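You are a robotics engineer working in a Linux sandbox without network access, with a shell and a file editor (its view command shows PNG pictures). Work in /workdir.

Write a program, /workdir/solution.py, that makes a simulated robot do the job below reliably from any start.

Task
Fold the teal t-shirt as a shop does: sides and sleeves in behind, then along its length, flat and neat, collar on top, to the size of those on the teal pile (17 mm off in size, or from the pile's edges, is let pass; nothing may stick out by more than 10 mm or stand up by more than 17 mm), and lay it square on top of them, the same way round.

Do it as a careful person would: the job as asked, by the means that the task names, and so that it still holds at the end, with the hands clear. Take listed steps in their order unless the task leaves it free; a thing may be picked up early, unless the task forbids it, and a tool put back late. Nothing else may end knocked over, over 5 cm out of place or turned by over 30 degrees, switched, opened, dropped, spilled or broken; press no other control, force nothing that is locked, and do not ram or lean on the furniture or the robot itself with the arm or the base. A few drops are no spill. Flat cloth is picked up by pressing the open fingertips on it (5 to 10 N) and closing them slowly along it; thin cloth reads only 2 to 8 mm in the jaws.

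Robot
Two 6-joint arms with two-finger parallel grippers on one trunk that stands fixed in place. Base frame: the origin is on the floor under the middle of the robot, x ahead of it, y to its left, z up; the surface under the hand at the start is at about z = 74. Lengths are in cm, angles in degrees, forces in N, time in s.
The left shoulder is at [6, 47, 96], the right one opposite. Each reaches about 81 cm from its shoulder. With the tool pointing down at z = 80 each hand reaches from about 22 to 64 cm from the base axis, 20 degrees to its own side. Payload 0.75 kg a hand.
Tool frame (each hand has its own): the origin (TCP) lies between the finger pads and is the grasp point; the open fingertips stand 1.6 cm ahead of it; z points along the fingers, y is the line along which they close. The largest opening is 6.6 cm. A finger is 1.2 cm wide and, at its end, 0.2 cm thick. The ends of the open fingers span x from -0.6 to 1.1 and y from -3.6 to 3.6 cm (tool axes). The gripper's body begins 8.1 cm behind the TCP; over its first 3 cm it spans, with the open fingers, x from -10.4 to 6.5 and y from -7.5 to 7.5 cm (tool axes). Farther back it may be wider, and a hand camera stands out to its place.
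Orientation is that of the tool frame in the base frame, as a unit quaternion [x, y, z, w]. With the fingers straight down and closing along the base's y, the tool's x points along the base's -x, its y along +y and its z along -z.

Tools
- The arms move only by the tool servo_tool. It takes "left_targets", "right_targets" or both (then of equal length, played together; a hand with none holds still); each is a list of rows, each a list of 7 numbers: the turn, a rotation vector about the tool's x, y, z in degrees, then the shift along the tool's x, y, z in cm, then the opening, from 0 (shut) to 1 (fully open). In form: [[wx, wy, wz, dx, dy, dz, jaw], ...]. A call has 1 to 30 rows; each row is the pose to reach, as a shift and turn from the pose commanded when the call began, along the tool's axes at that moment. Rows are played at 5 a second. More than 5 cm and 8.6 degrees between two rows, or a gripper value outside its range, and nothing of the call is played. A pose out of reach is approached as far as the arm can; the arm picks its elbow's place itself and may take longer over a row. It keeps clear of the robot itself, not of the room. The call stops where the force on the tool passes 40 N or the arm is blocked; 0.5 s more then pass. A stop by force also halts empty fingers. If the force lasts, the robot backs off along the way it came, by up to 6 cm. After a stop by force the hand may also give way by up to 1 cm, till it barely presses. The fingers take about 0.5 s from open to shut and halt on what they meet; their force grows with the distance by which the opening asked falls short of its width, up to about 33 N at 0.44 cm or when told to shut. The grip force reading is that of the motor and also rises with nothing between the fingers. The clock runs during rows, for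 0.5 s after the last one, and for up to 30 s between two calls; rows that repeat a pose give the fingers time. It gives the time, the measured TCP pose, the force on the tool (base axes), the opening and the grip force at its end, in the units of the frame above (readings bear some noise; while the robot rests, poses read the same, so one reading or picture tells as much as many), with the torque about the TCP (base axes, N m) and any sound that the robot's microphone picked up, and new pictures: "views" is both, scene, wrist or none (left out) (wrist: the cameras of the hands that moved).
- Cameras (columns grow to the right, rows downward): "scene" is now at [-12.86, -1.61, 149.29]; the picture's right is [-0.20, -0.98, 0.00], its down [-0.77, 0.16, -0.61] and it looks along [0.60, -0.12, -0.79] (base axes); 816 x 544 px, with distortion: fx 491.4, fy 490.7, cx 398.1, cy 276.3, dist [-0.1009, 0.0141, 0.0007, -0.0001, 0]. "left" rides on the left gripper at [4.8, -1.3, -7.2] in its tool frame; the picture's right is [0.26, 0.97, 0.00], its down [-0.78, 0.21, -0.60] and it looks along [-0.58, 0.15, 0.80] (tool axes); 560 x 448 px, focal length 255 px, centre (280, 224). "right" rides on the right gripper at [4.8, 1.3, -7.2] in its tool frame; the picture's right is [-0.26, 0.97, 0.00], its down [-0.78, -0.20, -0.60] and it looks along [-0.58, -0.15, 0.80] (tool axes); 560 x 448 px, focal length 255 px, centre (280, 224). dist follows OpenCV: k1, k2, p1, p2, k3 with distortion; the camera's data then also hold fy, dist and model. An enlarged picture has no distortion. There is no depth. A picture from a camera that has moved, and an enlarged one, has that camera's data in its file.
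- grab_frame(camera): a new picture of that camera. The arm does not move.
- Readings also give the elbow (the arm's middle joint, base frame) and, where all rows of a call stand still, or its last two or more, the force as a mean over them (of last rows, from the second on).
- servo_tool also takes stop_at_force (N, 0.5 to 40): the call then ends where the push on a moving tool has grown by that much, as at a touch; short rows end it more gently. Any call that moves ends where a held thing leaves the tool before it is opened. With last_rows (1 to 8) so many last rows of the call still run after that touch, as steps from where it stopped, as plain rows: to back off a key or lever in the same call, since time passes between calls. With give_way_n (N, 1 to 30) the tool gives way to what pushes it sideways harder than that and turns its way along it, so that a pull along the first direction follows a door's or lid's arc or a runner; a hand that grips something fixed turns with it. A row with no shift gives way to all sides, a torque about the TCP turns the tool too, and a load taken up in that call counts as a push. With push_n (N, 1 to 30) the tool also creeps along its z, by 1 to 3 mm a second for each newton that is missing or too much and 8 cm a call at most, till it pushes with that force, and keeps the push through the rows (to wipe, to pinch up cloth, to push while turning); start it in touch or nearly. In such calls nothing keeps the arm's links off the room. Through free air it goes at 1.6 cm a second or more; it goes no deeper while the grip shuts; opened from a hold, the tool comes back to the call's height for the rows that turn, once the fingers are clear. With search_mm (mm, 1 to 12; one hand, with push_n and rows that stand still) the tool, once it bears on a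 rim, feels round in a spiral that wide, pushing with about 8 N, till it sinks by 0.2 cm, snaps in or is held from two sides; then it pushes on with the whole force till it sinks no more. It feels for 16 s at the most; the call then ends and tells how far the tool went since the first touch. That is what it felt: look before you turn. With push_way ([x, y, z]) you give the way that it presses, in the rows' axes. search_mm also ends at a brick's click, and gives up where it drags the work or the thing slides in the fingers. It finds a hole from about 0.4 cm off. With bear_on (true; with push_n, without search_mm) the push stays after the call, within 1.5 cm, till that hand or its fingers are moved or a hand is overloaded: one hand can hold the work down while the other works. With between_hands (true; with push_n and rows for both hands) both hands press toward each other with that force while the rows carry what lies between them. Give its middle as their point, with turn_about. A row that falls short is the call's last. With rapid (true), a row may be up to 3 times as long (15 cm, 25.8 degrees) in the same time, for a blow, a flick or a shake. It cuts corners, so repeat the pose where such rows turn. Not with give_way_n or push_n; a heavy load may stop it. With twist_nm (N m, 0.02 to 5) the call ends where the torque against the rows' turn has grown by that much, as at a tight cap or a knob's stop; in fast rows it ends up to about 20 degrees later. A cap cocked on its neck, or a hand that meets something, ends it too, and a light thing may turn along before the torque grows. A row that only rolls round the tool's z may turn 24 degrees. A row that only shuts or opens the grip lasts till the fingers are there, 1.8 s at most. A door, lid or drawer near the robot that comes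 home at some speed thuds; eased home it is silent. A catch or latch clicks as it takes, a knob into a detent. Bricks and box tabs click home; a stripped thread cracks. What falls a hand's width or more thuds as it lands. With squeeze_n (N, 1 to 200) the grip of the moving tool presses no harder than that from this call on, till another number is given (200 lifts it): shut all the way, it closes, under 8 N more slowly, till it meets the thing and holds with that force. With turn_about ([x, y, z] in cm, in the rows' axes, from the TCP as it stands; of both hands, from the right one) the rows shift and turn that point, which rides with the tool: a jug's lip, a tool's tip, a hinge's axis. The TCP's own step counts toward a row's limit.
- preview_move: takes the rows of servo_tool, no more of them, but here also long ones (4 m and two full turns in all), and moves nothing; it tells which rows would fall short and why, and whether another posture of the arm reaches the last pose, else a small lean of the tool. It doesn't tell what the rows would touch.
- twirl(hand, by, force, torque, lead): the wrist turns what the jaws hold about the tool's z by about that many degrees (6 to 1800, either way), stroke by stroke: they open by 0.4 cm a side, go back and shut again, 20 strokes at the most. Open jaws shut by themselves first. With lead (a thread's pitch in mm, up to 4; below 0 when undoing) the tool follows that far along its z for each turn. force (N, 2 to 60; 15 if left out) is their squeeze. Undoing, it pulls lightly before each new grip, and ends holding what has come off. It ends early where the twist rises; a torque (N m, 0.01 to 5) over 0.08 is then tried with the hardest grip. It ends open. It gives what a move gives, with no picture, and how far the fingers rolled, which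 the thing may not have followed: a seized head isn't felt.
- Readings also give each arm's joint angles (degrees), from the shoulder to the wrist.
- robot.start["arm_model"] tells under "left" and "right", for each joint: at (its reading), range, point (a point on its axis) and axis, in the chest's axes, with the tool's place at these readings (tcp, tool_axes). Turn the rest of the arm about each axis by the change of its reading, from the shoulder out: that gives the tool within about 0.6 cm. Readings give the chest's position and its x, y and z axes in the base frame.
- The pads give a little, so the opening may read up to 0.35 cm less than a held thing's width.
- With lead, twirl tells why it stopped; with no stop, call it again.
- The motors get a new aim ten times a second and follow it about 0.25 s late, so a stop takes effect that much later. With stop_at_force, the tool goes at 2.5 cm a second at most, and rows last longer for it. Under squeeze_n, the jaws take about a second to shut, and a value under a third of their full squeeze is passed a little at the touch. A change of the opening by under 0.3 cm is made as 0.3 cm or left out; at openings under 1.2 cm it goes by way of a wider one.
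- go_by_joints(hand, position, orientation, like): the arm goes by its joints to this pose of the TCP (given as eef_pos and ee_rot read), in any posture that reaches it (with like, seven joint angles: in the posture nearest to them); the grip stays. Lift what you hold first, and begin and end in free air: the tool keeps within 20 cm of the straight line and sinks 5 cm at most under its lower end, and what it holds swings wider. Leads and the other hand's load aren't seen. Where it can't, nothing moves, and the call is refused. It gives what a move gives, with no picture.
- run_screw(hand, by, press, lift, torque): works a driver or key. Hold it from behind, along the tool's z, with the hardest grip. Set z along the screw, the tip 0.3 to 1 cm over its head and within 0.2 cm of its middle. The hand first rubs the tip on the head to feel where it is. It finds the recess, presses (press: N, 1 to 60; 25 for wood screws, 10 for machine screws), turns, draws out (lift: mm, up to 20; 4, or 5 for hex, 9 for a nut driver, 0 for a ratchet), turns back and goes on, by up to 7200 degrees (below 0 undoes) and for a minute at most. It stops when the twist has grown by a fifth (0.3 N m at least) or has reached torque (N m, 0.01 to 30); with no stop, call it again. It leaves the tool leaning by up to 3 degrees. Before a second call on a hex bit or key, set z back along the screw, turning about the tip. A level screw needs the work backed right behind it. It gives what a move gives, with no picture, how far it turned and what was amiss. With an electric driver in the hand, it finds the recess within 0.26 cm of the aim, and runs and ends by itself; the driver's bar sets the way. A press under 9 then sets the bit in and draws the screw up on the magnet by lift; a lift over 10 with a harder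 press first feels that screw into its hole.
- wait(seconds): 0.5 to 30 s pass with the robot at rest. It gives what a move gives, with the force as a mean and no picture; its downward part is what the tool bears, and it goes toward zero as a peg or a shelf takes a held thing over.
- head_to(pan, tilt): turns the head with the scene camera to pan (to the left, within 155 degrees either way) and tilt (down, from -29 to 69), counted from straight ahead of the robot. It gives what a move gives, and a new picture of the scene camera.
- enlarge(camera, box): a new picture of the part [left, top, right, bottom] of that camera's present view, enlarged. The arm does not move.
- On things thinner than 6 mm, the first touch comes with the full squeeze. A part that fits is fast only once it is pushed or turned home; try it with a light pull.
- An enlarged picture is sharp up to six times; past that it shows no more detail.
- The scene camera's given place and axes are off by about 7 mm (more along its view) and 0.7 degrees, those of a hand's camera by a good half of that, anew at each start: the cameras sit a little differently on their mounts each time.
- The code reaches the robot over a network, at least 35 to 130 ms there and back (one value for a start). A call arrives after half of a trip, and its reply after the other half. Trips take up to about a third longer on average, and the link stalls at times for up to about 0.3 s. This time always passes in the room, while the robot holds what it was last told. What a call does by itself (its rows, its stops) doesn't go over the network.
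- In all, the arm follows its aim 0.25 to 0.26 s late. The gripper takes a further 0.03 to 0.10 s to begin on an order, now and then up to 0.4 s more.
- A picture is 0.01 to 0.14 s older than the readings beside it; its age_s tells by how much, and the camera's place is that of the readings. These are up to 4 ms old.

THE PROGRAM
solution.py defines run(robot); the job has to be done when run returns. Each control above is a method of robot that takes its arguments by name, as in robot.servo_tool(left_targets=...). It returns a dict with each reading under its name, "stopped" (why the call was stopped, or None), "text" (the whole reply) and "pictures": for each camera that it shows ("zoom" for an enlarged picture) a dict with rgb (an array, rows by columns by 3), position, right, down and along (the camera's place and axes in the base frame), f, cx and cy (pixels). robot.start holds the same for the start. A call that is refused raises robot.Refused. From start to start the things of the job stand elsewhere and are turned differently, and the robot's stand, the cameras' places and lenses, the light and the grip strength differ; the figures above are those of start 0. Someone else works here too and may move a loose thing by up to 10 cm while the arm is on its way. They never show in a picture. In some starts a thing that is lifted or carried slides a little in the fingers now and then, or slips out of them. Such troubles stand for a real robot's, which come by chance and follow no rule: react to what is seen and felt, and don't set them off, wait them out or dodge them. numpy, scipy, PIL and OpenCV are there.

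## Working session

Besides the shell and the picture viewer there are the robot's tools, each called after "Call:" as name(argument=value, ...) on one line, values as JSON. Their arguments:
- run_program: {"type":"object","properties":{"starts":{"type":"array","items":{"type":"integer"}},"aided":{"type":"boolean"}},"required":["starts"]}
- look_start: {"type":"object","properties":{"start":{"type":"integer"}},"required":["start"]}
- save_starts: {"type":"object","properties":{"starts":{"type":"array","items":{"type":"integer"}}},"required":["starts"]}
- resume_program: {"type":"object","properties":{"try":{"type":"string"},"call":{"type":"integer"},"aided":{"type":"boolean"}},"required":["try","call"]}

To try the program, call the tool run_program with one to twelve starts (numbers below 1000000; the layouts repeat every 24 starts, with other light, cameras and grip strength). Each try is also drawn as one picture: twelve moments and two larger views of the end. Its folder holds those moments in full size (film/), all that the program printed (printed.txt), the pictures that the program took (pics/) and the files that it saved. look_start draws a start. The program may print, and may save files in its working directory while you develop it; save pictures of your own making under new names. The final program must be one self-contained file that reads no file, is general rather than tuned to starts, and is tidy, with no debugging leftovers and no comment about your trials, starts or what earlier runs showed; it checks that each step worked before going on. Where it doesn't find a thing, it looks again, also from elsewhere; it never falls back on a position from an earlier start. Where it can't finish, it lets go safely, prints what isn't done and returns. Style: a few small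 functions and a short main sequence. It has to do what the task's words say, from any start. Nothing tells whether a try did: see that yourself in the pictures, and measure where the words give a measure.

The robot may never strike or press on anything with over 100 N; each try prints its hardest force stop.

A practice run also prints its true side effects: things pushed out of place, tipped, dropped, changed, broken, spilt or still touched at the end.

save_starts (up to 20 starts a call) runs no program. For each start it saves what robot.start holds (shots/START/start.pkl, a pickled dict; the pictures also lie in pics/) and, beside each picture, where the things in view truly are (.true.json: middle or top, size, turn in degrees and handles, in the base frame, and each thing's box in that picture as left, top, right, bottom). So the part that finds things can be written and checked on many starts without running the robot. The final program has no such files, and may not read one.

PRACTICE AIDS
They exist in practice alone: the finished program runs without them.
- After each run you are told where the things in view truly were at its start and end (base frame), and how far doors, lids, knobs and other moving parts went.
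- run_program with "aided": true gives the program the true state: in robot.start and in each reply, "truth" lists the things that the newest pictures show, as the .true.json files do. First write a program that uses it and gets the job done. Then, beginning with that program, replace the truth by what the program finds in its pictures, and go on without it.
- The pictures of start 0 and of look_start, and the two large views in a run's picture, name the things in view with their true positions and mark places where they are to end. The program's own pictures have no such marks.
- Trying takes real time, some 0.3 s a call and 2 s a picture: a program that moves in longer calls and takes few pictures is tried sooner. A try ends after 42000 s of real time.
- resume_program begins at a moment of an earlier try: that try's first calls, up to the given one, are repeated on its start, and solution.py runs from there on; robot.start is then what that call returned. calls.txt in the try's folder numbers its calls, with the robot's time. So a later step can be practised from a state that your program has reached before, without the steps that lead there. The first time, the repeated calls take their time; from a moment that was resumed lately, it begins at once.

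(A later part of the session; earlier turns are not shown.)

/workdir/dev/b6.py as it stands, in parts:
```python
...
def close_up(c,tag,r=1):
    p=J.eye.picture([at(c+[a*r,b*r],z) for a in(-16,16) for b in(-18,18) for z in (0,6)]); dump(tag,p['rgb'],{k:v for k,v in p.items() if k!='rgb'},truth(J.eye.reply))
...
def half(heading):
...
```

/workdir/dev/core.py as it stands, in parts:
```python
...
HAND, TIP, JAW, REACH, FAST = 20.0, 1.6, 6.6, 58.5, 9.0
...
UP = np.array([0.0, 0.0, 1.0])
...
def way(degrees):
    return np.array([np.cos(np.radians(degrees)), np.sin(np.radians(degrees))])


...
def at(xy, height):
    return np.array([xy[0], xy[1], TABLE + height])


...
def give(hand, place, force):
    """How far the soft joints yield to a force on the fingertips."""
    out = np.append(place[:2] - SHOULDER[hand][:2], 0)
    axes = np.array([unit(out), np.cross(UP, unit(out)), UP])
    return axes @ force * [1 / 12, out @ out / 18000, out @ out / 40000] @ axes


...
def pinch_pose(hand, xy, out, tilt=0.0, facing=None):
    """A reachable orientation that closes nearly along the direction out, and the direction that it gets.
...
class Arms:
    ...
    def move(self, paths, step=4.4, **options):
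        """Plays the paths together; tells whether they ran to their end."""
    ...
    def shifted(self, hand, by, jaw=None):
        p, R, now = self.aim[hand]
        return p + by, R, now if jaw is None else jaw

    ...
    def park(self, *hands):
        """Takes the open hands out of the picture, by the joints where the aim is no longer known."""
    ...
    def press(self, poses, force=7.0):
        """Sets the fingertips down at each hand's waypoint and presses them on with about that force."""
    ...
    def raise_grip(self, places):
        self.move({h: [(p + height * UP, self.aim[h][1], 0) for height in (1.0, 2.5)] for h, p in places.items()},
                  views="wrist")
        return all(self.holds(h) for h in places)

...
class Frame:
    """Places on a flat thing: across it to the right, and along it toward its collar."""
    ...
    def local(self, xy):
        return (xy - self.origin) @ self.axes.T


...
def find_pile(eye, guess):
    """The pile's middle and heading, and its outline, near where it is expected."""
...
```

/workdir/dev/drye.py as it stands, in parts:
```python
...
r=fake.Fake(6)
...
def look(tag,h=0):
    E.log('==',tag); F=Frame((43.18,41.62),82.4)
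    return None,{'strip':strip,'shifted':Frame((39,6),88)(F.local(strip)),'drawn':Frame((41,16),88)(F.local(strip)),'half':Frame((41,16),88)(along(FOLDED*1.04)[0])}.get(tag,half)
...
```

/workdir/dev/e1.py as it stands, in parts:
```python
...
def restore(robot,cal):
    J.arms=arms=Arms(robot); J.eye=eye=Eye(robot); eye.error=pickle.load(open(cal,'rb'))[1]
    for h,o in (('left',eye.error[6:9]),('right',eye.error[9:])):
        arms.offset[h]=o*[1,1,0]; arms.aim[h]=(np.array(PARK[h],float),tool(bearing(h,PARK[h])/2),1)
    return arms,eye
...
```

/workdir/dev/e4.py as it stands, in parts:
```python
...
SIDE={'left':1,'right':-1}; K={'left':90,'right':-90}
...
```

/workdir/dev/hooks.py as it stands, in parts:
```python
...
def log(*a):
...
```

```bash
cd /workdir && cat dev/b6.py dev/hooks.py && cat dev/e4.py && cat dev/e1.py
```

```text
import sys; sys.path.insert(0,'/workdir/dev')
from hooks import *
from core import *
from hooks import log, dump
K=START%12; SV=K%4; TV={3:0,4:0,0:0,6:0,2:1,5:1,9:1,1:1,7:2,8:2,10:2,11:2}[K]
HANDS=('right','left'); FOLD=9.3; LEN=22.9; TOP=4.2
class J: pass
def need(ok,why):
    if not ok: raise Trouble(why)
    if J.arms.reply['time']>300: raise Trouble('time')
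def look(tag,height=.3):
    eye=J.eye; view=eye.from_above(); mask=teal(view)
    for o in outlines(mask,300):
        if abs(area(o)/area(J.pile)-1)<.08 and norm(o.mean(0)-J.pile.mean(0))<13 and squareness(o)>.8:
            if norm(o.mean(0)-J.pile.mean(0))>.7: log('PILE MOVED',o.mean(0)-J.pile.mean(0))
            J.pile=o
    mask&=~filled(J.pile,.7)
    mask&=~filled(J.pile,3)|(cv2.morphologyEx(np.uint8(mask),cv2.MORPH_OPEN,np.ones((18,18)))>0)
    o=outlines(mask)[0]; c=corrected(eye.scene,eye.error)['position']
    o=o+(c[:2]-o)*(height-.3)/(c[2]-TABLE)
    t=truth(eye.reply); dump(tag,view,o,t,eye.error,J.pile); log(tag,'area',round(area(o)),'top_z',t and t['top_z'])
    return view,o
def close_up(c,tag,r=1):
    p=J.eye.picture([at(c+[a*r,b*r],z) for a in(-16,16) for b in(-18,18) for z in (0,6)]); dump(tag,p['rgb'],{k:v for k,v in p.items() if k!='rgb'},truth(J.eye.reply))
def across(o,p):
    into=inward(o,p); return p+2.6*into,angle(into)+90
def insist(grip,spots,**k):
    arms=J.arms
    for n in range(3):
        if grip(spots,**k): return
        log('MISS',{h:arms.opening(h) for h in spots}); arms.release(*spots)
        spots={h:(xy-.7*way(d)*(grip==arms.gather),d) for h,(xy,d) in spots.items()}
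    raise Trouble('no grip')
def drag(A,B,H=54):
    arms=J.arms; A,B=np.array(A,float),np.array(B,float); p,R,_=arms.aim['left']
    top=(at(A,H),tool(bearing('left',A),45),0); M=B-8*unit(B-A)
    need(arms.move({'left':[(p+12*UP,R,0),top,top]}) and
         arms.move({'left':[(at(M,6),tool(bearing('left',M),10),0),(at(B,2.5),tool(bearing('left',B)),0)]}) and arms.holds('left'),'drag')
def lay2(top,end,H,stretch,drop=0,lean=18,low=4.5,step=3.6):
    arms=J.arms; gap=arms.place('left')-arms.place('right'); D=norm(gap)+stretch; log('D',D)
    def poses(v,height):
        pts={'right':np.array(v[:2],float),'left':v[:2]+D*way(v[2])}
        return {h:(at(pts[h],height),arms.upright(h,pts[h],wrap(v[2]-angle(gap)),v[2]+90,lean),0) for h in HANDS}
    top,end=np.array(top,float),np.array(end,float)
    a=poses(top,H); a2=poses(top+.04*(end-top),H-drop); b=poses(top+.86*(end-top),low); c=poses(end,1.5)
    need(arms.move({h:[arms.shifted(h,10*UP),a[h],a[h]] for h in HANDS},views='scene') and arms.move({h:[a2[h],b[h],c[h]] for h in HANDS},step=step) and all(map(arms.holds,HANDS)),'lay')
def fold_over(goals,toward,lean,floor,arches,pause=False):
    arms=J.arms; paths={}
    for h,(xy,spin) in goals.items():
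        p=arms.place(h); paths[h]=[]
        for a in (40,90,135,180):
            t=(1-way(a)[0])/2; q=p+(xy-p)*t
            paths[h].append((at(q,max(2.5*(a<90),arches[h]*way(a)[1]+(floor+.6)*t)),arms.upright(h,q,spin*t,toward,lean*t),0))
    for part in ((slice(0,2),slice(2,4)) if pause else (slice(0,4),)):
        need(arms.move({h:p[part] for h,p in paths.items()},step=2.8,views='both' if pause else 'none'),'fold')
    arms.settle(*goals)
def parts(o,guess):
    F,q=match(o,YOKE|SLEEVE,guess,16,24); top,q1=match(o,YOKE,F,4,9); low,q2=match(o,CORNER,F,16,39); arm,q3=match(o,SLEEVE,top,7,21)
    log('parts',np.round([q,*top.origin,top.heading,q1]),[round(v,2) for v in(q,q1,q2,q3)],round(low.heading),F.local(low(16.3,-43.5))-[16.3,-43.5],round(arm.heading),top.local(arm(25.2,-10.6))-[25.2,-10.6])
    return top,low,arm,(q,q1,q2,q3)
def diagonal(o):
    arms=J.arms
    insist(arms.pinch,{'left':across(o,o[norm(o-SHOULDER['left'][:2]).argmin()])}); drag((62,46),(30,4)); arms.release('left')
    _,o=look('cigar'); target=o[norm(o-[30,4]).argmax()]
    for n in range(3):
        insist(arms.pinch,{'left':across(o,target)}); drag((29,-6),(49,50))
        _,o=look('held'); d=norm(o-[49,50]); log('length',d.max())
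        insist(arms.pinch,{'right':across(o,o[d.argmax()])})
        lay2((62,-1,90),(29,0,86),36,2); arms.release('left')
        view,o=look('diag'); F,q=match(o,YOKE|SLEEVE,Frame((50,37),42),16,27); log('fit',F.origin,F.heading,q,neckline(view,F))
        if q>.72: return F
        arms.release('right'); target=o[np.where(o[:,1]>10,o[:,0],0).argmax()]
    raise Trouble('no diag')
def spread(o):
    arms=J.arms; y0=J.y0; F=diagonal(o)
    insist(arms.pinch,{'left':(F(12,-4.8),F.heading-90)})
    for n in range(4):
        lay2((65,y0-4,73),(27.5,y0+1,81),42,1.0,3); arms.release(*HANDS)
        view,o=look('flip'); top,low,arm,q=parts(o,Frame((44,y0+40),81)); face=neckline(view,top); log('face',face); close_up(top(0,-4),'z_collar',.55)
        need(q[0]>.55,'no flip fit')
        if face>.028 and q[1]>.75 and q[2]>.85: return top,low
        if q[2]>.7: spot=low(14.3,-41.5),low.heading-90
        else: p=o[norm(o-top(19,-46)).argmin()]; spot=p+2.6*inward(o,p),top.heading-90
        insist(arms.pinch,{'right':spot,'left':(top(12,-4.8),top.heading-90)})
    raise Trouble('not flat')
def near_side(top,low,heading=89):
    arms=J.arms; y0=J.y0; m=16.3-2.8
    insist(arms.gather,{'right':(low(m,-41.6),low.heading-90)})
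    insist(arms.pinch,{'left':(top(9.1,-3.9),top.heading-90)})
    line=heading-np.degrees(np.arctan2(m-FOLD+2.3,37.7))
    lay2((65,y0-4,72),(26,y0,line),41,max(.7,38.4-norm(arms.place('left')-arms.place('right'))) if abs(wrap(low.heading-top.heading))<12 else 38.6-norm(arms.place('left')-arms.place('right')),5)
    skew=wrap(arms.closing['right']-low.heading+90)
    fold_over({'right':(arms.pose('right')[0][:2]+(2*(m-FOLD)+1.4)*way(heading-90),2*skew)},heading-90,10,.6,{'right':4.5})
    arms.release(*HANDS,toward={'left':heading+90,'right':heading-90})
def side_line(l,side,lo,hi):
    ds=np.arange(lo,hi,1.); xs=[side*max(side*l[abs(l[:,1]-d)<.6,0],default=0) for d in ds]
    b,a=np.polyfit(ds,xs,1); log('edge',side,np.round(xs[::3],1)); return a,b
def far_side():
    arms=J.arms; view,o=look('oneside'); top,low,arm,q=parts(o,Frame((42,J.y0+40),87)); log('face',neckline(view,top)); close_up(top(0,-22),'z_oneside',1.2)
    F=Frame(top.origin,angle(top.origin-low(0,-43.5))); a,b=side_line(F.local(o),-1,-40,-7)
    A,B=F(max(a-8*b+18.7,8.8),-8),F(a-40*b+18.7,-40); line=Frame(A,angle(A-B))
    sleeve=[(arm(20.1,-13.5),arm.heading-122),(arm(20,-14),line.heading-90),(arm(20.1,-13.5),arm.heading-122),(arm(18.6,-16),line.heading-90)][SV]
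    insist(arms.gather,{'right':(low(16.3-2.8,-41.6),low.heading-90),'left':sleeve}); goals={}; arches={}
    for h in HANDS:
        u,v=line.local(arms.place(h)); goals[h]=line(-u+1.0,v),np.clip(2*wrap(line.heading-90-arms.closing[h]),-90,90); arches[h]=u+1
    if SV==2: arches['left']=4.5
    fold_over(goals,line.heading+90,25,1.0,arches,True); arms.release(*HANDS,toward={h:line.heading+90 for h in HANDS})
    return F.heading
def box(o,heading):
    F=Frame(o.mean(0),heading)
    for _ in range(2):
        l=F.local(o); lo,hi=l[:,1].min(),l[:,1].max(); (a1,b1),(a2,b2)=(side_line(l,s,lo+3.5,hi-4) for s in (-1,1))
        F=Frame(F((a1+a2)/2,0),F.heading-np.degrees(np.arctan((b1+b2)/2)))
    l=F.local(o); hi=l[:,1].max(); lo=np.median(l[(abs(l[:,0])<7)&(l[:,1]<l[:,1].min()+4),1]); log('box',F(0,hi),F.heading,hi-lo,a2-a1,np.ptp(l,axis=0))
    return Frame(F(0,hi),F.heading),hi-lo,a2-a1
def end_spots(o,F,W,bite):
    l=F.local(o); u=max(W/2-2.3,6.8)
    return {h:(F(s*u,l[abs(l[:,0]-s*u)<.6,1].min()+bite),F.heading+180) for h,s in (('right',-1),('left',1))}
def half(heading):
    arms=J.arms; view,o=look('strip',.6); F,L,W=box(o,heading); close_up(F(0,-18),'z_strip',1.2); H=F.heading
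    spots=end_spots(o,F,W,2.8); insist(arms.gather,spots,stances={'right':(270,-np.clip(2.8*(spots['right'][0][0]-26),6,14))})
    fold=F.local(np.array([F(0,-40)[0],max(-5,J.pile[:,1].max()+4)]))[1]; uv={h:F.local(spots[h][0])*[1.02,1] for h in HANDS}
    def pose(h,d,z):
        xy=F(uv[h][0],d+uv[h][1]+L-2.8); return at(xy,z),arms.upright(h,xy,0,H+90,14*(h=='right')),0
    need(arms.move({h:[pose(h,fold-6.5,20)] for h in HANDS},step=2.6,views='scene'),'predrag')
    _,o=look('drawn',.6); l=F.local(o); c=l[abs(l[:,0])<8,1].max(); log('collar',c,fold+LEN)
    if abs(c-fold-LEN)>6: c=fold+LEN
    g=c-(2*22.6+.9-L)-3.1; f=c-22.6
    need(arms.move({h:[pose(h,f+4,15),pose(h,g-4,6.5),pose(h,g,2.3)] for h in HANDS},step=2.6,views='both') and all(map(arms.holds,HANDS)),'half'); arms.settle(*HANDS)
    arms.release(*HANDS,toward={h:H for h in HANDS},stroke=4)
    view,o=look('half',1.0); F,L,W=box(o,H); close_up(F(0,-11),'z_half')
    return o,F,L,W
def carry(F,L,P,over,bite=4.2):
    arms=J.arms; H=F.heading; insist(arms.gather,{'right':(F(0,-L+bite),H+180)},opening=bite+2,tilt=12)
    ell=L-bite; back=P.heading+180; end=P(0,-LEN/2-L/2+bite); p=arms.place('right'); spin=wrap(P.heading-arms.closing['right'])
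    over=min(over,max(0,(76-end[0])/way(P.heading)[0]-ell-1)); log('over',over)
    up=lambda xy,z,sp,lean:(at(xy,z),arms.upright('right',xy,sp,back,lean),0); on=lambda d,z,lean=0:up(end-d*way(back),z,spin,lean)
    q=p+.6*ell*way(H); path=[up(q,ell,0,0),up(q,ell+9,0,0),on(ell+1+over,ell+9),on(ell+1+over,ell+9)]
    path2=[on(ell+1,ell+5.5),on(4,TOP+4,20),on(0,TOP+1.5,20)] if over<3 else [on(ell+1+over,ell+1.5),on(ell-1,max(TOP+7,ell+2-over-2),10),on(6,TOP+4,20),on(0,TOP+1.5,20)]
    need(arms.move({'right':path},step=3,views='both') and arms.move({'right':path2},step=2.5,views='both'),'carry'); arms.settle('right')
    arms.release('right',toward={'right':back},stroke=4.5)
def turn_over(o,F,L,W):
    arms=J.arms; spots=end_spots(o,F,W,3.2); insist(arms.gather,spots,stances={'right':(90,np.clip(5*(spots['right'][0][0]-26),16,26))},opening=5.2,tilt=8)
    ell=L-3.2; ys=max(3,J.pile[:,1].max()+13.5); u=norm(spots['left'][0]-spots['right'][0])/2+.2; M=F(0,-L+3.2+.6*ell); yaw0={h:angle(arms.aim[h][1][:2,1])-90 for h in HANDS}
    def poses(c,z,spin,lean=0):
        d=F.heading-90+spin; out={}
        for h,s in (('right',-1),('left',1)):
            R=tool(yaw0[h]+spin,24 if h=='right' else -8*min(1,spin/45)); out[h]=at(c+s*u*way(d),z),tilted(R,180,lean),0
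        return out
    S=180-F.heading; A=np.array([34+ell+5,ys]); B=np.array([34,ys])
    a=[poses(M,ell,0),poses(M,ell+4,0),poses((M+A)/2,ell+4,S/2),poses(A,ell+4,S),poses(A,ell+4,S)]; b=[poses(A,ell+1.5,S),poses(B+[5,0],4,S,12),poses(B,1.8,S,12)]
    need(arms.move({h:[p[h] for p in a] for h in HANDS},step=3,views='scene') and arms.move({h:[p[h] for p in b] for h in HANDS},step=2.6),'turn')
    arms.release(*HANDS,toward={h:180 for h in HANDS},stroke=3.5)
    view,o=look('turned',1.0); F,L,W=box(o,0); close_up(F(0,-11),'z_turned'); return F,L,W
def slide(F,L,W,P,bite=3.2):
    arms=J.arms; u=W/2-bite; b=16
    insist(arms.gather,{'right':(F(u,-L/2-.5),F.heading-90)},opening=bite+2,tilt=8)
    w0,w1=F(u-b,-L/2-.5),P(u-b,-LEN/2-.5); n=norm(w1-w0); d0,d1=way(F.heading-90),way(P.heading-90); t=np.linspace(0,1,41)[:,None]
    w=(2*t**3-3*t*t+1)*w0+(t**3-2*t*t+t)*n*d0*.7+(3*t*t-2*t**3)*w1+(t**3-t*t)*n*d1*1.2
    d=np.gradient(w,axis=0); d[0],d[-1]=d0,d1; d/=norm(d)[:,None]; hand=w+b*d
    s=np.append(0,np.cumsum(norm(np.diff(hand,axis=0)))); rem=s[-1]-s; log('path',np.round(hand[::8]),s[-1])
    z=np.minimum(np.interp(rem,[0,4,11,20,32],[TOP+1.6,TOP+2.4,10.5,10.5,3]),2.5+1.6*s)
    ks=sorted(set(np.searchsorted(s,np.append(np.arange(3,s[-1]-1.5,3),s[-1]-1e-6))))
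    path=[(at(hand[k],z[k]),arms.upright('right',hand[k],wrap(angle(d[k])-F.heading+90),angle(d[k]),15),0) for k in ks]
    cut=sum(rem[k]>13 for k in ks)
    need(arms.move({'right':path[:cut]},views='both') and arms.move({'right':path[cut:]},views='both'),'slide'); arms.settle('right')
    arms.release('right',toward={'right':P.heading-90},stroke=3.5)
def run(robot):
    log('variant',dict(SV=SV,TV=TV))
    J.arms=arms=Arms(robot); arms.park('left','right'); J.eye=eye=Eye(robot); eye.calibrate(arms); log('err',eye.error)
    view=eye.from_above(); o,J.pile=split_heap_and_pile(teal(view)); dump('start',view,o,J.pile,eye.reply.get('truth'),eye.scene,eye.error,eye.first.get('truth'))
    ts=[t for t in robot.start['truth']+eye.first['truth']+eye.reply['truth'] if 'folded' in t['name']]
    t=max(ts,key=lambda t:t['centre'][2]) if ts else dict(centre=np.append(J.pile.mean(0),77),yaw=-90); h=t['yaw']+90; log('pile',t['centre'],h)
    P=Frame(t['centre'][:2]+11.45*way(h),h); J.y0=max(2,J.pile[:,1].max()+6.5); close_up(P(0,-11),'z_pile'); c0=J.pile.mean(0)
    try:
        top,low=spread(o); near_side(top,low); o,F,L,W=half(far_side()); P=Frame(P.origin+J.pile.mean(0)-c0,h)
        if TV==0: slide(*turn_over(o,F,L,W),P)
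        else: carry(F,L,P,(0,14)[TV-1])
    except Trouble as e: log('TROUBLE',e); print(e); arms.release(*HANDS)
    v=eye.from_above(height=6); t=truth(eye.reply); dump('end',v,t); log('END',t and (t['top_z'],P.local(np.array(t['corners'])[:,:2]).round(1).tolist(),P.local(np.array(t['neck'][:2])))); close_up(P(0,-11),'z_end')
    q=P(0,-11.5)+22*way(P.heading+90); q[0]=max(q[0],30)
    arms.move({'right':[(at(q,22),tool(P.heading-90),1),(at(q,7),tool(P.heading-90,10),1)]},step=8,views='wrist')
    arms.park('right')
import os,pickle,time,numpy as np,cv2
import core
from scipy.spatial.transform import Rotation
START=int(os.getcwd().split('start')[-1].split('_')[0]) if 'start' in os.getcwd() else -1
T0=time.time(); LOG=open('log.txt','w'); N=[0]
np.set_printoptions(suppress=True,linewidth=200,precision=2)
def log(*a):
    if a and isinstance(a[0],str) and a[0]=='move':
        arms=a[1]; r=arms.reply; s=f"  t={r['time']:.1f}"
        for h in a[2]:
            p,R=arms.pose(h); q,Q,j=arms.aim[h]
            s+=f" | {h[0]} {np.round(q-[0,0,74],1)} e{np.round(p-q,1)} lean{np.degrees(np.arccos(np.clip(-Q[2,2],-1,1))):.0f} F{np.round(r[h+'_ft_force']).astype(int)} o{r[h+'_opening']:.2f} g{r[h+'_gripper_force']:.0f}"
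        extra=[l for l in r['text'].split('\n') if not l.startswith(('time','left_','right_','chest','head','left joints','right joints'))]
        print(s,*extra,file=LOG,flush=True)
    else: print(f'[{time.time()-T0:.0f}]',*a,file=LOG,flush=True)
def dump(tag,*a):
    N[0]+=1; name=f'{N[0]:02d}_{tag}'
    if isinstance(a[0],np.ndarray) and a[0].ndim==3:
        cv2.imwrite(name+'.png',a[0][...,::-1]); a=a[1:]
    pickle.dump(a,open(name+'.pkl','wb')); log('dump',name)
core.log=log; core.dump=dump
def truth(rep):
    for t in rep.get('truth',[]):
        if t['name']=='teal t-shirt': return t
import sys; sys.path.insert(0,'/workdir/dev')
from e1 import *
SIDE={'left':1,'right':-1}; K={'left':90,'right':-90}
def piece(o,F,lo):
    l=F.local(o)[::5]; t=np.roll(l,-2,0)-np.roll(l,2,0); n=np.stack([t[:,1],-t[:,0]],1); n/=norm(n)[:,None]+1e-9
    if np.sum(n*(l-l.mean(0)))<0: n=-n
    return l[l[:,1]>lo],n[l[:,1]>lo]
def fold_hem(arms,o,F,L,W,yf,xf):
    l=F.local(o); u=W/2-2.5; H=F.heading; shape=piece(o,F,-11)
    ends={h:l[abs(l[:,0]-s*u)<.6,1].min() for h,s in SIDE.items()}; log('ends',ends)
    insist(arms.gather,{h:(F(s*u,ends[h]+2.2),H-90*s) for h,s in SIDE.items()},facing=K)
    def pose(G,v,z,rolls,pitch=82): return {h:(at(G(s*(u+.6),v),z),side_hold(G.heading-90*s,-s,K[h],pitch,rolls[h]),0) for h,s in SIDE.items()}
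    def play(keys,**k): need(arms.move({h:[p[h] for p in keys] for h in SIDE},**k) and all(map(arms.holds,SIDE)),'move')
    r=lambda a,b:{'right':a,'left':b}
    fold=np.array([xf,yf]); H2=angle(F(0,-8)-fold); G=Frame(fold+22.4*way(H2),H2)
    play([pose(F,-L+2,9,r(20,20)),pose(G,-25,19,r(75,85))],step=2.6,views='scene')
    _,o=look('drawn',.6); l=G.local(o); c=l[abs(l[:,0])<8,1].max(); G2,on=refit(o,Frame(G(0,c),H2),*shape); log('collar',c,G.local(G2.origin),G2.heading-H2,on.mean()); G=G2
    play([pose(G,-19,15,r(100,115)),pose(G,-10,8,r(135,160)),pose(G,-4.8,3,r(145,180))],step=2.6,views='both'); arms.settle(*SIDE)
    arms.release(*SIDE,toward={h:G.heading-90*s for h,s in SIDE.items()},stroke=3)
    view,o=look('half',1.2); F,L,W=box(o,G.heading); close_up(F(0,-11),'z_half'); return o,F,L,W
def carry(arms,F,L,W,P,v=6.3):
    H=F.heading; u=min(W,19.5)/2-2.8; ell=L-v
    insist(arms.gather,{h:(F(s*u,-v),H-90*s) for h,s in SIDE.items()},facing={h:-90 for h in SIDE},opening=5.4,tilt=8)
    def pose(xy,z,H,pitch,roll): return {h:(at(xy+(u+.7)*way(H-90*s),z),side_hold(H-90*s,s,-90,pitch,roll),0) for h,s in SIDE.items()}
    def play(keys,**k): need(arms.move({h:[pose(*v)[h] for v in keys] for h in SIDE},**k),'move')
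    B=P.heading+180; near=-L/2; top=PILE+ell+5; M=F(0,-v-.6*ell)
    play([(F(0,-v-3),10,H,78,5),(M,ell+2,H,72,15),(M,top,H+10,68,25),((M+P(0,near))/2+[4,0],top,(H+B)/2+10,55,60),(P(0,near),top,B,42,90),(P(0,near),top,B,42,90)],step=3,views='both'); close_up(P(10,0),'z_hang',1.4)
    play([(P(0,near),PILE+ell+1,B,42,90),(P(0,near+.45*ell),PILE+.8*ell+1,B,40,115),(P(0,near+.85*ell),PILE+.4*ell+2,B,36,150),(P(0,near+ell),PILE+3,B,32,175)],step=2.2,views='both')
    arms.move({h:[arms.shifted(h,b*np.append(way(B-90*s),0)+c*UP,.3) for b,c in ((0,0),(0,0),(2,.2),(4.5,1),(7,5))] for h,s in SIDE.items()})
    arms.move({h:[(at(arms.place(h)+8*way(B-90*s),22),side_hold(B-90*s,s,-90,70,80),1)] for h,s in SIDE.items()},step=FAST); arms.park(*SIDE)
def run(robot):
    arms,eye=restore(robot,'/workdir/runs/015_start54/01_cal.pkl'); arms.park('left','right')
    P=Frame((41,-20),0)
    try:
        home,_=find_pile(eye,Frame((56.6,-19.8),14)); pile=fetch_pile(arms,eye,home); close_up(pile.origin,'z_pile')
        J.pile=outlines(teal(eye.from_above())&filled(pile(along(FOLDED)[0]+[0,11]),4))[0] if hasattr(eye,'reply') else pile(along(FOLDED)[0]+[0,11])
        c=corrected(eye.scene,eye.error)['position']; P=top_of_pile(J.pile+(c[:2]-J.pile)*2.7/(c[2]-TABLE),pile,c); log('top',P.origin,P.heading,[(t['centre'],t['yaw']+90) for t in getattr(eye,'reply',{}).get('truth',[]) if 'folded' in t['name']])
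        view,o=look('strip',.6); F,L,W=box(o,85)
        o,F,L,W=fold_hem(arms,o,F,L,W,J.pile[:,1].max()+3.5,40.5); carry(arms,F,L,W,P)
    except Trouble as e: log('TROUBLE',e); print(e); arms.release(*HANDS)
    v=eye.from_above(height=6); t=truth(eye.reply); dump('end',v,t); log('END',t and (t['top_z'],P.local(np.array(t['corners'])[:,:2]).round(1).tolist(),P.local(np.array(t['neck'][:2])))); close_up(P.origin,'z_end')
    q=P(-23,0); arms.move({'left':[(at(q,22),tool(P.heading-90),1),(at(q,7),tool(P.heading-90,10),1)]},step=8,views='wrist'); arms.park('left')
import sys; sys.path.insert(0,'/workdir/dev')
from b6 import *
import b6, pickle
def restore(robot,cal):
    J.arms=arms=Arms(robot); J.eye=eye=Eye(robot); eye.error=pickle.load(open(cal,'rb'))[1]
    for h,o in (('left',eye.error[6:9]),('right',eye.error[9:])):
        arms.offset[h]=o*[1,1,0]; arms.aim[h]=(np.array(PARK[h],float),tool(bearing(h,PARK[h])/2),1)
    return arms,eye
def need(ok,why):
    if not ok: raise Trouble(why)
b6.need=need
def shift_strip(arms,eye):
    pile,J.pile=find_pile(eye,Frame((56.6,-19.8),14)); pile=slide_pile(arms,eye,pile,Frame((65,-21),5),3.5); _,J.pile=find_pile(eye,pile)
    view,o=look('strip',.6); F,L,W=box(o,85)
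    insist(arms.gather,{'right':(F(0,-L+3),F.heading+180)}); p=arms.place('right')
    arms.move({'right':[(at(p+[1,-10],2.5),arms.aim['right'][1],0),(at((38.5,-33),2.5),arms.upright('right',np.array([38.5,-33]),6),0)]}); arms.release('right',toward={'right':-90})
    view,o=look('shifted',.6); F,L,W=box(o,88); close_up(F(0,-20),'z_shifted',1.2); return o,F,L,W
def shoulders(arms,o,F,who):
    l=F.local(o); spots={}
    for h,s in who.items():
        edge=(s*l[abs(l[:,1]+4.6)<.8,0]).max(); spots[h]=F(s*(edge-2.1),-4.2),F.heading-90*s; log(h,'edge',edge)
    insist(arms.gather,spots,opening=4.4); return spots
def run(robot):
    arms,eye=restore(robot,'/workdir/runs/015_start54/01_cal.pkl'); who={'left':1,'right':-1}
    try:
        o,F,L,W=shift_strip(arms,eye); spots=shoulders(arms,o,F,who); u=norm(spots['left'][0]-spots['right'][0])/2+.5
        def pose(xy,z,H,pitch,roll): return {h:(at(xy+u*way(H-90*s),z),side_hold(H-90*s,s,-90,pitch,roll),0) for h,s in who.items()}
        def play(keys,**k): need(arms.move({h:[pose(np.array(v[0],float),*v[1:])[h] for v in keys] for h in who},**k),'move')
        H=F.heading
        play([(F(0,-9),20,H,80,0),(F(0,-11),30,H,75,10)],step=3,views='scene')
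        play([((44,-3),44,H+40,60,45),((54,8),44,180,45,90),((54,8),44,180,45,90)],step=3,views='both'); close_up(np.array([66,8]),'z_hang',1.5)
        play([((52,8),39,180,45,90),((42,8),32,180,45,90),((27,8),21,180,45,90)],step=3,views='both'); close_up(np.array([42,8]),'z_mid',1.1)
        play([((34,8),16,180,40,115),((43,8),8,180,38,150),((48,8),3,180,38,180)],step=2.6,views='both')
        arms.move({h:[arms.shifted(h,b*np.append(way(180-90*s),0)+c*UP,.25) for b,c in ((0,0),(0,0),(2,.2),(4.5,1),(7,5))] for h,s in who.items()})
        arms.move({h:[(at(arms.place(h)+8*way(180-90*s),22),side_hold(180-90*s,s,-90,70,80),1)] for h,s in who.items()},step=FAST); arms.park(*who)
    except Trouble as e: log('TROUBLE',e); print(e); arms.release(*HANDS)
    view,o=look('end',1.5); box(o,0); close_up(o.mean(0),'z_end')
```

```bash
cd /workdir && ls runs/020_start54 runs/020_start54/pics runs/015_start54 runs/015_start55 runs/015_start61; cat dev/mont.py; tail -40 runs/020_start54/log.txt | cut -c1-260
```

```text
runs/015_start54:
01_cal.pkl
02_start.pkl
02_start.png
03_z_pile.pkl
03_z_pile.png
04_cigar.pkl
04_cigar.png
05_held.pkl
05_held.png
06_diag.pkl
06_diag.png
07_flip.pkl
07_flip.png
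08_z_collar.pkl
08_z_collar.png
09_oneside.pkl
09_oneside.png
10_z_oneside.pkl
10_z_oneside.png
11_strip.pkl
11_strip.png
12_z_strip.pkl
12_z_strip.png
13_drawn.pkl
13_drawn.png
14_half.pkl
14_half.png
15_z_half.pkl
15_z_half.png
16_end.pkl
16_end.png
17_z_end.pkl
17_z_end.png
calls.txt
film
film.png
log.txt
pics
printed.txt
solution.py

runs/015_start55:
01_cal.pkl
02_start.pkl
02_start.png
03_z_pile.pkl
03_z_pile.png
04_cigar.pkl
04_cigar.png
05_held.pkl
05_held.png
06_diag.pkl
06_diag.png
07_flip.pkl
07_flip.png
08_z_collar.pkl
08_z_collar.png
09_oneside.pkl
09_oneside.png
10_z_oneside.pkl
10_z_oneside.png
11_strip.pkl
11_strip.png
12_z_strip.pkl
12_z_strip.png
13_drawn.pkl
13_drawn.png
14_half.pkl
14_half.png
15_z_half.pkl
15_z_half.png
16_end.pkl
16_end.png
17_z_end.pkl
17_z_end.png
calls.txt
film
film.png
log.txt
pics
printed.txt
solution.py

runs/015_start61:
01_cal.pkl
02_start.pkl
02_start.png
03_z_pile.pkl
03_z_pile.png
04_cigar.pkl
04_cigar.png
05_held.pkl
05_held.png
06_diag.pkl
06_diag.png
07_flip.pkl
07_flip.png
08_z_collar.pkl
08_z_collar.png
09_oneside.pkl
09_oneside.png
10_z_oneside.pkl
10_z_oneside.png
11_strip.pkl
11_strip.png
12_z_strip.pkl
12_z_strip.png
13_drawn.pkl
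13_drawn.png
14_half.pkl
14_half.png
15_z_half.pkl
15_z_half.png
16_end.pkl
16_end.png
17_z_end.pkl
17_z_end.png
calls.txt
film
film.png
log.txt
pics
printed.txt
solution.py

runs/020_start54:
01_z_pile.pkl
01_z_pile.png
02_strip.pkl
02_strip.png
03_end.pkl
03_end.png
04_z_end.pkl
04_z_end.png
calls.txt
film
film.png
log.txt
pics
printed.txt
solution.py

runs/020_start54/pics:
116_zoom.json
116_zoom.png
117_scene.json
117_scene.png
119_zoom.json
119_zoom.png
120_zoom.json
120_zoom.png
126_zoom.json
126_zoom.png
127_zoom.json
127_zoom.png
132_zoom.json
132_zoom.png
138_zoom.json
138_zoom.png
139_zoom.json
139_zoom.png
145_zoom.json
145_zoom.png
151_zoom.json
151_zoom.png
152_zoom.json
152_zoom.png
153_zoom.json
153_zoom.png
154_zoom.json
154_zoom.png
161_left.json
161_left.png
161_right.json
161_right.png
170_left.json
170_left.png
170_right.json
170_right.png
179_left.json
179_left.png
179_right.json
179_right.png
185_zoom.json
185_zoom.png
186_zoom.json
186_zoom.png
187_left.json
187_left.png
import sys,cv2,numpy as np,glob
def mont(files,cols,w,out='/workdir/tmp/a.jpg',crop=None):
    ims=[]
    for f in files:
        im=cv2.imread(f) if isinstance(f,str) else f
        if crop: im=im[crop[1]:crop[3],crop[0]:crop[2]]
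        h=int(w*.72); s=min(w/im.shape[1],h/im.shape[0]); im=cv2.resize(im,None,fx=s,fy=s,interpolation=cv2.INTER_AREA)
        c=np.zeros((h,w,3),'u1'); c[:im.shape[0],:im.shape[1]]=im[:h,:w]
        if isinstance(f,str): cv2.putText(c,f.split('runs/')[-1].replace('pics/','').replace('start','s')[:-4],(3,14),0,.45,(0,0,255),1)
        ims.append(c)
    while len(ims)%cols: ims.append(ims[0]*0)
    cv2.imwrite(out,np.vstack([np.hstack(ims[i:i+cols]) for i in range(0,len(ims),cols)]),[1,88])
if __name__=='__main__':
    mont(sys.argv[3:],int(sys.argv[1]),int(sys.argv[2]))
[133] edge -1 [ -8.5  -8.7  -8.9  -9.3  -9.6  -9.8  -9.8  -9.7  -9.7  -9.9  -9.8  -9.9 -10. ]
[133] edge 1 [ 8.8  9.   8.9  8.9  9.3  9.5  9.6  9.7  9.6  9.9  9.9  9.7 10.7]
[133] box [43.23 41.6 ] 82.29005171811035 42.82661896976994 19.05328056036118 [20.8  43.49]
[133] ends {'left': np.float64(-43.30405368124798), 'right': np.float64(-42.78440080396845)}
  t=226.3 | l [47.1 -0.4  8.7] e[-0.7  0.2 -1. ] lean24 F[-6  7  0] o4.80 g0 | r [28.4  2.7  8.3] e[-0.6 -0.6 -0.4] lean3 F[-1 -4  0] o4.80 g0
  t=227.6 | l [47.1 -0.4  2.5] e[-0.4 -0.1 -0.6] lean24 F[ 1 -3  1] o4.80 g0 | r [28.4  2.7  2.1] e[-0.5 -0.2 -0.4] lean3 F[-1  2  2] o4.80 g0
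  t=228.6 | l [47.4 -0.3  0.7] e[-0.6  0.3 -1. ] lean24 F[-8  7  4] o4.80 g0 | r [28.9  2.9  0.2] e[-0.6 -0.2  0.2] lean3 F[-4 -7  8] o4.78 g0
  t=229.4 | l [47.4 -0.3  0.1] e[-0.5  0.3 -0.5] lean24 F[-5  4  3] o4.81 g0
  t=230.2 | l [47.4 -0.3 -0.4] e[-0.4  0.1 -0. ] lean24 F[-7  7  9] o4.82 g1
  t=231.7 | l [43.7 -0.4 -0.5] e[0.6 0.1 0.2] lean24 F[ 8 -6 10] o0.00 g25 | r [32.7  2.1  0.1] e[-0.6  0.   0.4] lean3 F[-5 -6  8] o0.00 g25
  t=232.7 | l [44.7 -0.1  3.1] e[-1.1  0.8 -3.3] lean24 F[-1  1 -1] o0.00 g25 | r [30.8  2.3  2.7] e[-0.2 -0.8 -2.2] lean3 F[ 4  8 -1] o0.00 g25
[222] MISS {'left': 0.0, 'right': 0.0}
  t=234.6 | l [44.7 -0.1  8.1] e[-0.9  0.6 -3.7] lean24 F[-1  2 -2] o3.00 g0 | r [30.8  2.3  7.7] e[-0.6 -1.3 -3.1] lean3 F[ 0 -1 -2] o3.00 g0
  t=237.7 | l [24. 64. 38.] e[-0.3 -0.3 -0.3] lean0 F[-3 -2 -4] o6.60 g0 | r [ 24. -64.  38.] e[-0.2  0.6 -0.3] lean0 F[-2  2 -4] o6.60 g0
  t=241.1 | l [46.4 -0.3  8.7] e[-0.7  0.7 -0.6] lean22 F[-7  7  0] o4.80 g0 | r [29.1  2.5  8.3] e[-0.2 -0.7 -0.9] lean3 F[-2 -5  0] o4.80 g0
  t=242.3 | l [46.4 -0.3  2.5] e[-0.4  0.5 -0.5] lean22 F[-1  1  2] o4.80 g0 | r [29.1  2.5  2.1] e[-0.  -0.3 -0.3] lean3 F[0 2 3] o4.80 g0
  t=243.3 | l [46.7 -0.8  0.5] e[-0.4  0.4 -0.9] lean22 F[-8  8  2] o4.80 g0 | r [29.2  2.8  0. ] e[ 0.  -0.5  0.3] lean3 F[-4 -8 11] o4.80 g0
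  t=244.2 | l [46.7 -0.8 -0.2] e[-0.3  0.3 -0.3] lean22 F[-11  11   8] o4.75 g0
  t=245.7 | l [43.  -0.8 -0.2] e[ 0.6  0.1 -0.2] lean22 F[ 9 -5  9] o0.00 g26 | r [32.9  2.1 -0. ] e[-0.5  0.3  0.5] lean3 F[-6 -7 10] o0.00 g26
  t=246.8 | l [44.   0.   3.1] e[-0.8  0.5 -3.1] lean22 F[ 6 -6 -3] o0.00 g26 | r [31.5  2.2  2.7] e[ 0.  -0.7 -2.2] lean3 F[4 8 0] o0.00 g26
[329] MISS {'left': 0.0, 'right': 0.0}
  t=248.7 | l [44.   0.   8.1] e[-0.9  0.7 -3.6] lean22 F[ 0  0 -2] o3.00 g0 | r [31.5  2.2  7.7] e[-0.2 -1.  -3.1] lean3 F[ 1 -1 -3] o3.00 g0
  t=251.8 | l [24. 64. 38.] e[-0.  -0.2 -0.5] lean0 F[-2 -2 -4] o6.60 g0 | r [ 24. -64.  38.] e[-0.5  0.1 -0.6] lean0 F[-2  3 -3] o6.60 g0
  t=255.2 | l [45.7 -0.1  8.6] e[-0.6  0.4 -1.1] lean18 F[-7  8  0] o4.80 g0 | r [29.8  2.5  8.3] e[-0.2 -0.3 -1.1] lean3 F[-1 -5  1] o4.80 g0
  t=256.4 | l [45.7 -0.1  2.4] e[-0.3  0.2 -0.5] lean18 F[ 2 -2  2] o4.80 g0 | r [29.8  2.5  2.1] e[-0.1  0.  -0.3] lean3 F[1 2 1] o4.80 g0
  t=257.4 | l [46.  -0.3  0.5] e[-0.7  0.5 -0.7] lean18 F[-8  6  2] o4.80 g0 | r [29.9  2.4  0.1] e[-0.1  0.1  0.3] lean3 F[0 1 7] o4.80 g0
  t=258.2 | l [46.  -0.3 -0.2] e[-0.5  0.3 -0.2] lean18 F[-8  7  6] o4.81 g0
  t=259.7 | l [42.2 -0.5 -0.2] e[ 1.5  0.7 -0. ] lean18 F[15 -3  8] o0.38 g5 | r [33.7  1.7 -0. ] e[-1.2  0.4  0.5] lean3 F[-13 -14  12] o0.00 g26
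  t=261.2 | l [43.3  0.1  3. ] e[-0.8  0.9 -3.1] lean18 F[ 1 -1 -3] o0.18 g33 | r [32.2  2.1  2.7] e[-0.3 -0.6 -2.2] lean3 F[4 7 0] o0.00 g26
[451] MISS {'left': 0.18, 'right': 0.0}
  t=263.1 | l [43.3  0.1  8. ] e[-1.   0.9 -3.7] lean18 F[-1  1 -2] o2.98 g0 | r [32.2  2.1  7.7] e[-0.5 -0.9 -3.1] lean3 F[ 0 -2 -3] o3.00 g0
  t=266.2 | l [24. 64. 38.] e[-0.5 -0.7 -0.7] lean0 F[-3 -1 -3] o6.58 g0 | r [ 24. -64.  38.] e[ 0.3  0.8 -0.2] lean0 F[-2  2 -4] o6.60 g0
[489] TROUBLE no grip
  t=268.0 | r [ 24. -64.  43.] e[-0.2  0.1 -0.4] lean0 F[-2  2 -4] o3.00 g0 | l [24. 64. 43.] e[-0.4 -0.3 -0.6] lean0 F[-3 -2 -5] o2.98 g0
  t=269.7 | r [ 24. -64.  38.] e[ 0.4 -0.4 -0.6] lean0 F[ 3 -3  3] o6.60 g0 | l [24. 64. 38.] e[ 0.2  0.3 -0.2] lean0 F[2 3 2] o6.58 g0
[496] dump 03_end
[496] END (78.0, [[-19.8, -5.6], [-16.3, 6.5], [-51.2, 23.1], [-59.9, 5.4]], array([-57.48,  14.91]))
[498] dump 04_z_end
  t=273.4 | l [36.3  2.6  7. ] e[-0.1  0.4  0. ] lean10 F[ 0 -2  1] o6.58 g0
  t=276.4 | l [24. 64. 38.] e[ 0.  -0.5 -0.6] lean0 F[-2 -2 -4] o6.58 g0
```

View /workdir/start0/pics/000_scene.png

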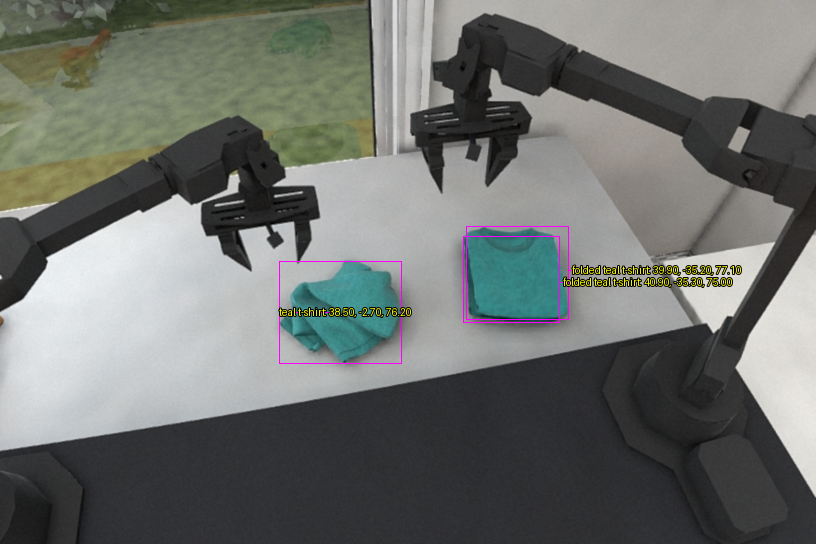

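```bash
cd /workdir && python3 dev/mont.py 3 560 runs/015_start54/12_z_strip.png runs/015_start55/12_z_strip.png runs/015_start61/12_z_strip.png runs/015_start54/15_z_half.png runs/015_start55/15_z_half.png runs/015_start61/15_z_half.png runs/020_start54/pics/161_left.png runs/020_start54/pics/161_right.png runs/020_start54/pics/179_left.png
```

```text
(no output)
```

View /workdir/tmp/a.jpg

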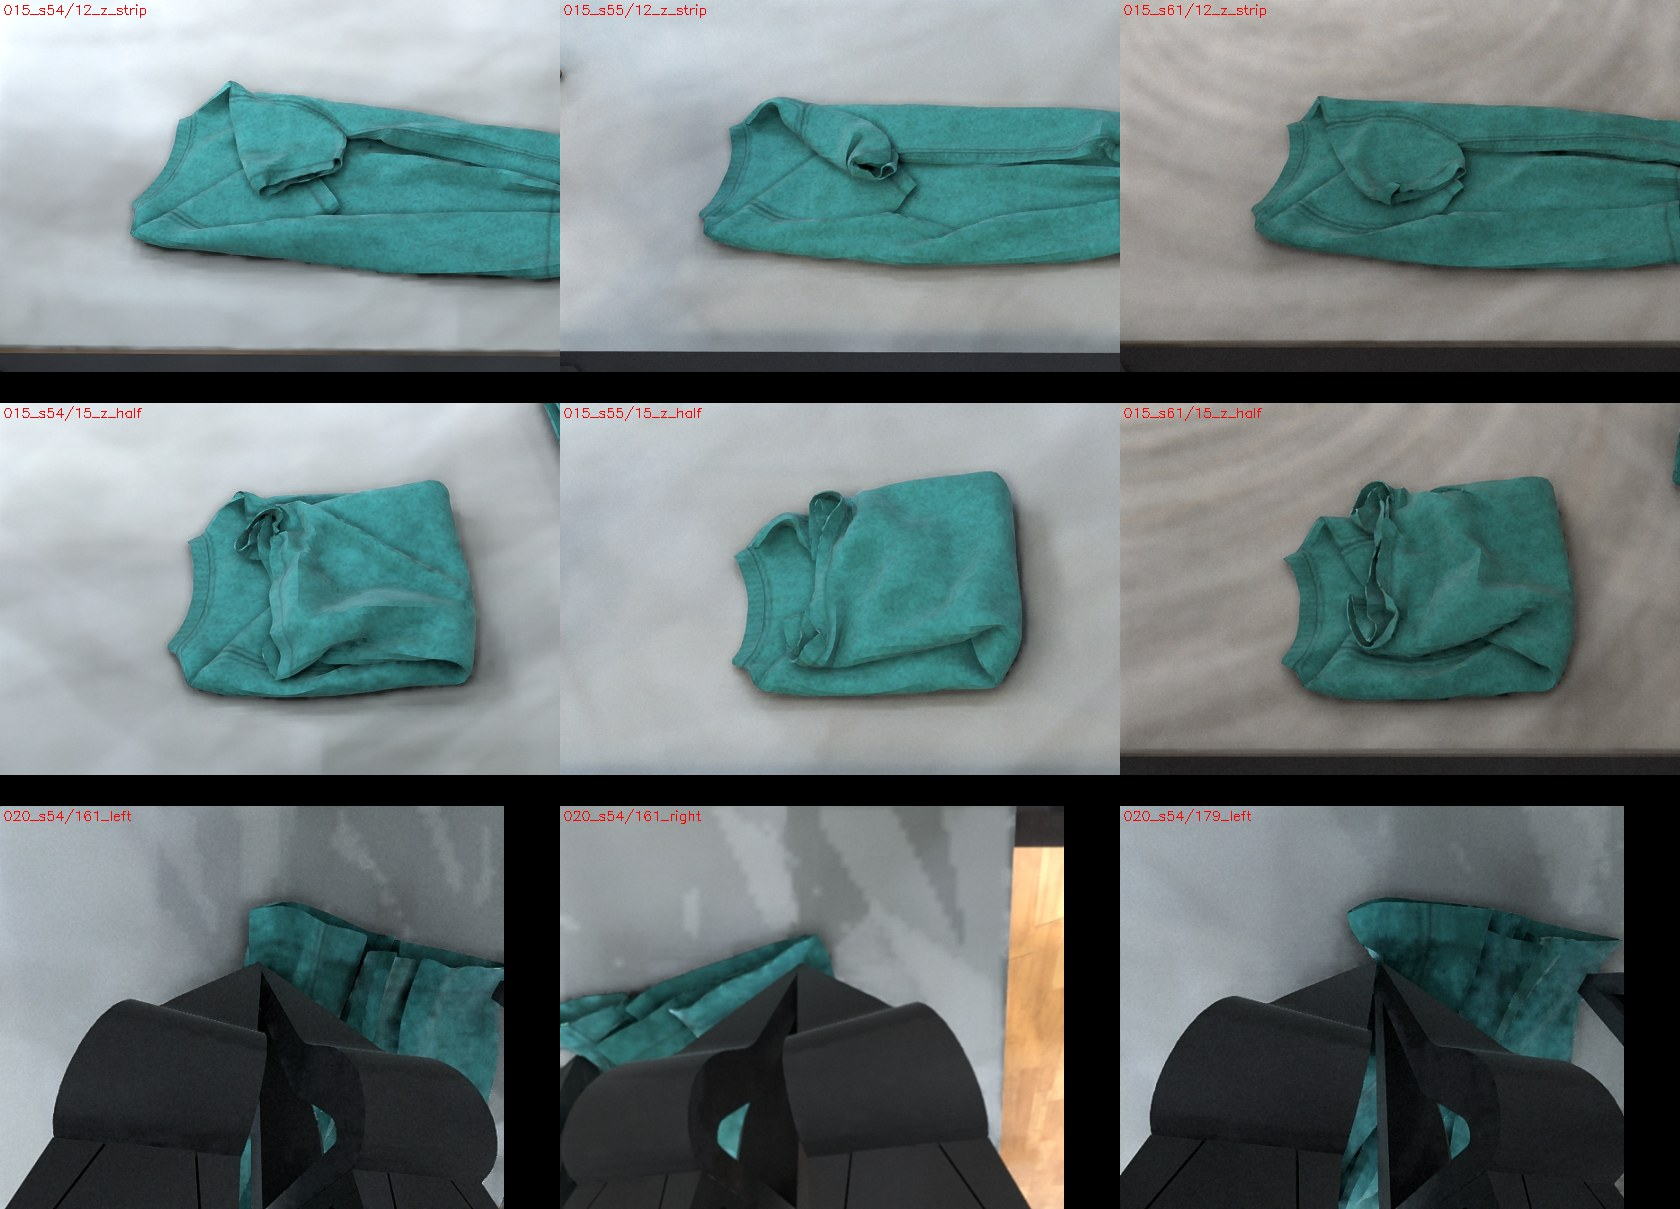

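```bash
cd /workdir && python3 - <<'E'
import re
s=open('dev/hooks.py').read()
s=s.replace("F{np.round(r[h+'_ft_force']).astype(int)} o","F{np.round(r[h+'_ft_force']).astype(int)} T{np.round(r[h+'_ft_torque'],2)} o")
open('dev/hooks.py','w').write(s)
E
cat > dev/e5.py <<'E'
import sys; sys.path.insert(0,'/workdir/dev')
from e4 import *
def staged(arms,spots,opening,tilt,facing,force=7,lead=4):
    poses,ends={},{}
    for h,(xy,out) in spots.items():
        R,arms.closing[h]=pinch_pose(h,xy+way(out)*opening/2,out,tilt,facing.get(h))
        low=.15+1.1*abs(R[2,0]); half=opening/2*R[:,1]*np.sign(R[:2,1]@way(out))
        poses[h],ends[h]=(at(xy+half[:2],low+abs(half[2])),R,opening/JAW),at(xy,low)
    arms.press(poses,force); c=np.mean([s[0] for s in spots.values()],0)
    arms.move({h:[arms.shifted(h,0)] for h in spots},views='wrist')
    keys=[{h:arms.shifted(h,(ends[h]-poses[h][0])*[t,t,t/2]-give(h,ends[h],lead*np.append(way(arms.closing[h]),0)),opening/JAW*jaw) for h in spots} for t,jaw in ((.2,.9),(.55,.6),(.9,.28),(1,0))]
    for ks in (keys[:2],keys[2:3],keys[3:]): arms.move({h:[k[h] for k in ks] for h in spots},views='wrist')
    ok=arms.raise_grip(ends); arms.move({h:[arms.shifted(h,5*UP)] for h in spots},views='wrist'); close_up(c,'z_grip',.7); return ok
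def run(robot):
    arms,eye=restore(robot,'/workdir/runs/015_start54/01_cal.pkl'); arms.park('left','right')
    _,J.pile=find_pile(eye,Frame((56.6,-19.8),14)); view,o=look('strip',.6); F,L,W=box(o,85); l=F.local(o); H=F.heading
    edge={h:(s*l[abs(l[:,1]+L-2.5)<.8,0]).max() for h,s in SIDE.items()}; log(edge)
    log('OK',staged(arms,{h:(F(s*(edge[h]-3),-L+2.2),H-90*s) for h,s in SIDE.items()},5.0,-2,K))
E
cp dev/e5.py solution.py; cat dev/drye.py | head -30
```

```text
import sys,os,numpy as np,pickle,json,re
os.makedirs('/workdir/tmp/dry_start54',exist_ok=True); os.chdir('/workdir/tmp/dry_start54'); sys.path[:0]=['/workdir','/workdir/dev']
import core,fake,importlib
from core import *
E=importlib.import_module(sys.argv[1])
r=fake.Fake(6)
for h in SHOULDER:
    R=tool(bearing(h,PARK[h])/2); r.r[h+'_eef_pos']=list(np.array(PARK[h])-TIP*R[:,2]); r.r[h+'_ee_rot']=list(Rotation.from_matrix(R).as_quat()); r.r[h+'_ft_force']=[0,0,7]
r.start=r.r
strip=pickle.load(open('/workdir/runs/015_start54/11_strip.pkl','rb'))[0]; half=pickle.load(open('/workdir/runs/015_start54/14_half.pkl','rb'))[0]
def look(tag,h=0):
    E.log('==',tag); F=Frame((43.18,41.62),82.4)
    return None,{'strip':strip,'shifted':Frame((39,6),88)(F.local(strip)),'drawn':Frame((41,16),88)(F.local(strip)),'half':Frame((41,16),88)(along(FOLDED*1.04)[0])}.get(tag,half)
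E.look=look; import b6; b6.look=look
E.find_pile=core.find_pile=lambda eye,g:(g,g(along(FOLDED)[0]+[0,11]))
core.Eye.from_above=lambda s,**k:np.zeros((740,1360,3),'u1'); E.close_up=lambda *a:0; E.truth=lambda r:None
try: E.run(r)
except AttributeError as e: print(e)
print('\n'.join(re.sub(r' e\[.*?\]| F\[.*?\]| g\d+','',l)[:190] for l in open('log.txt').read().split('\n') if 'dump' not in l and 'edge -' not in l and 'edge 1' not in l))
```

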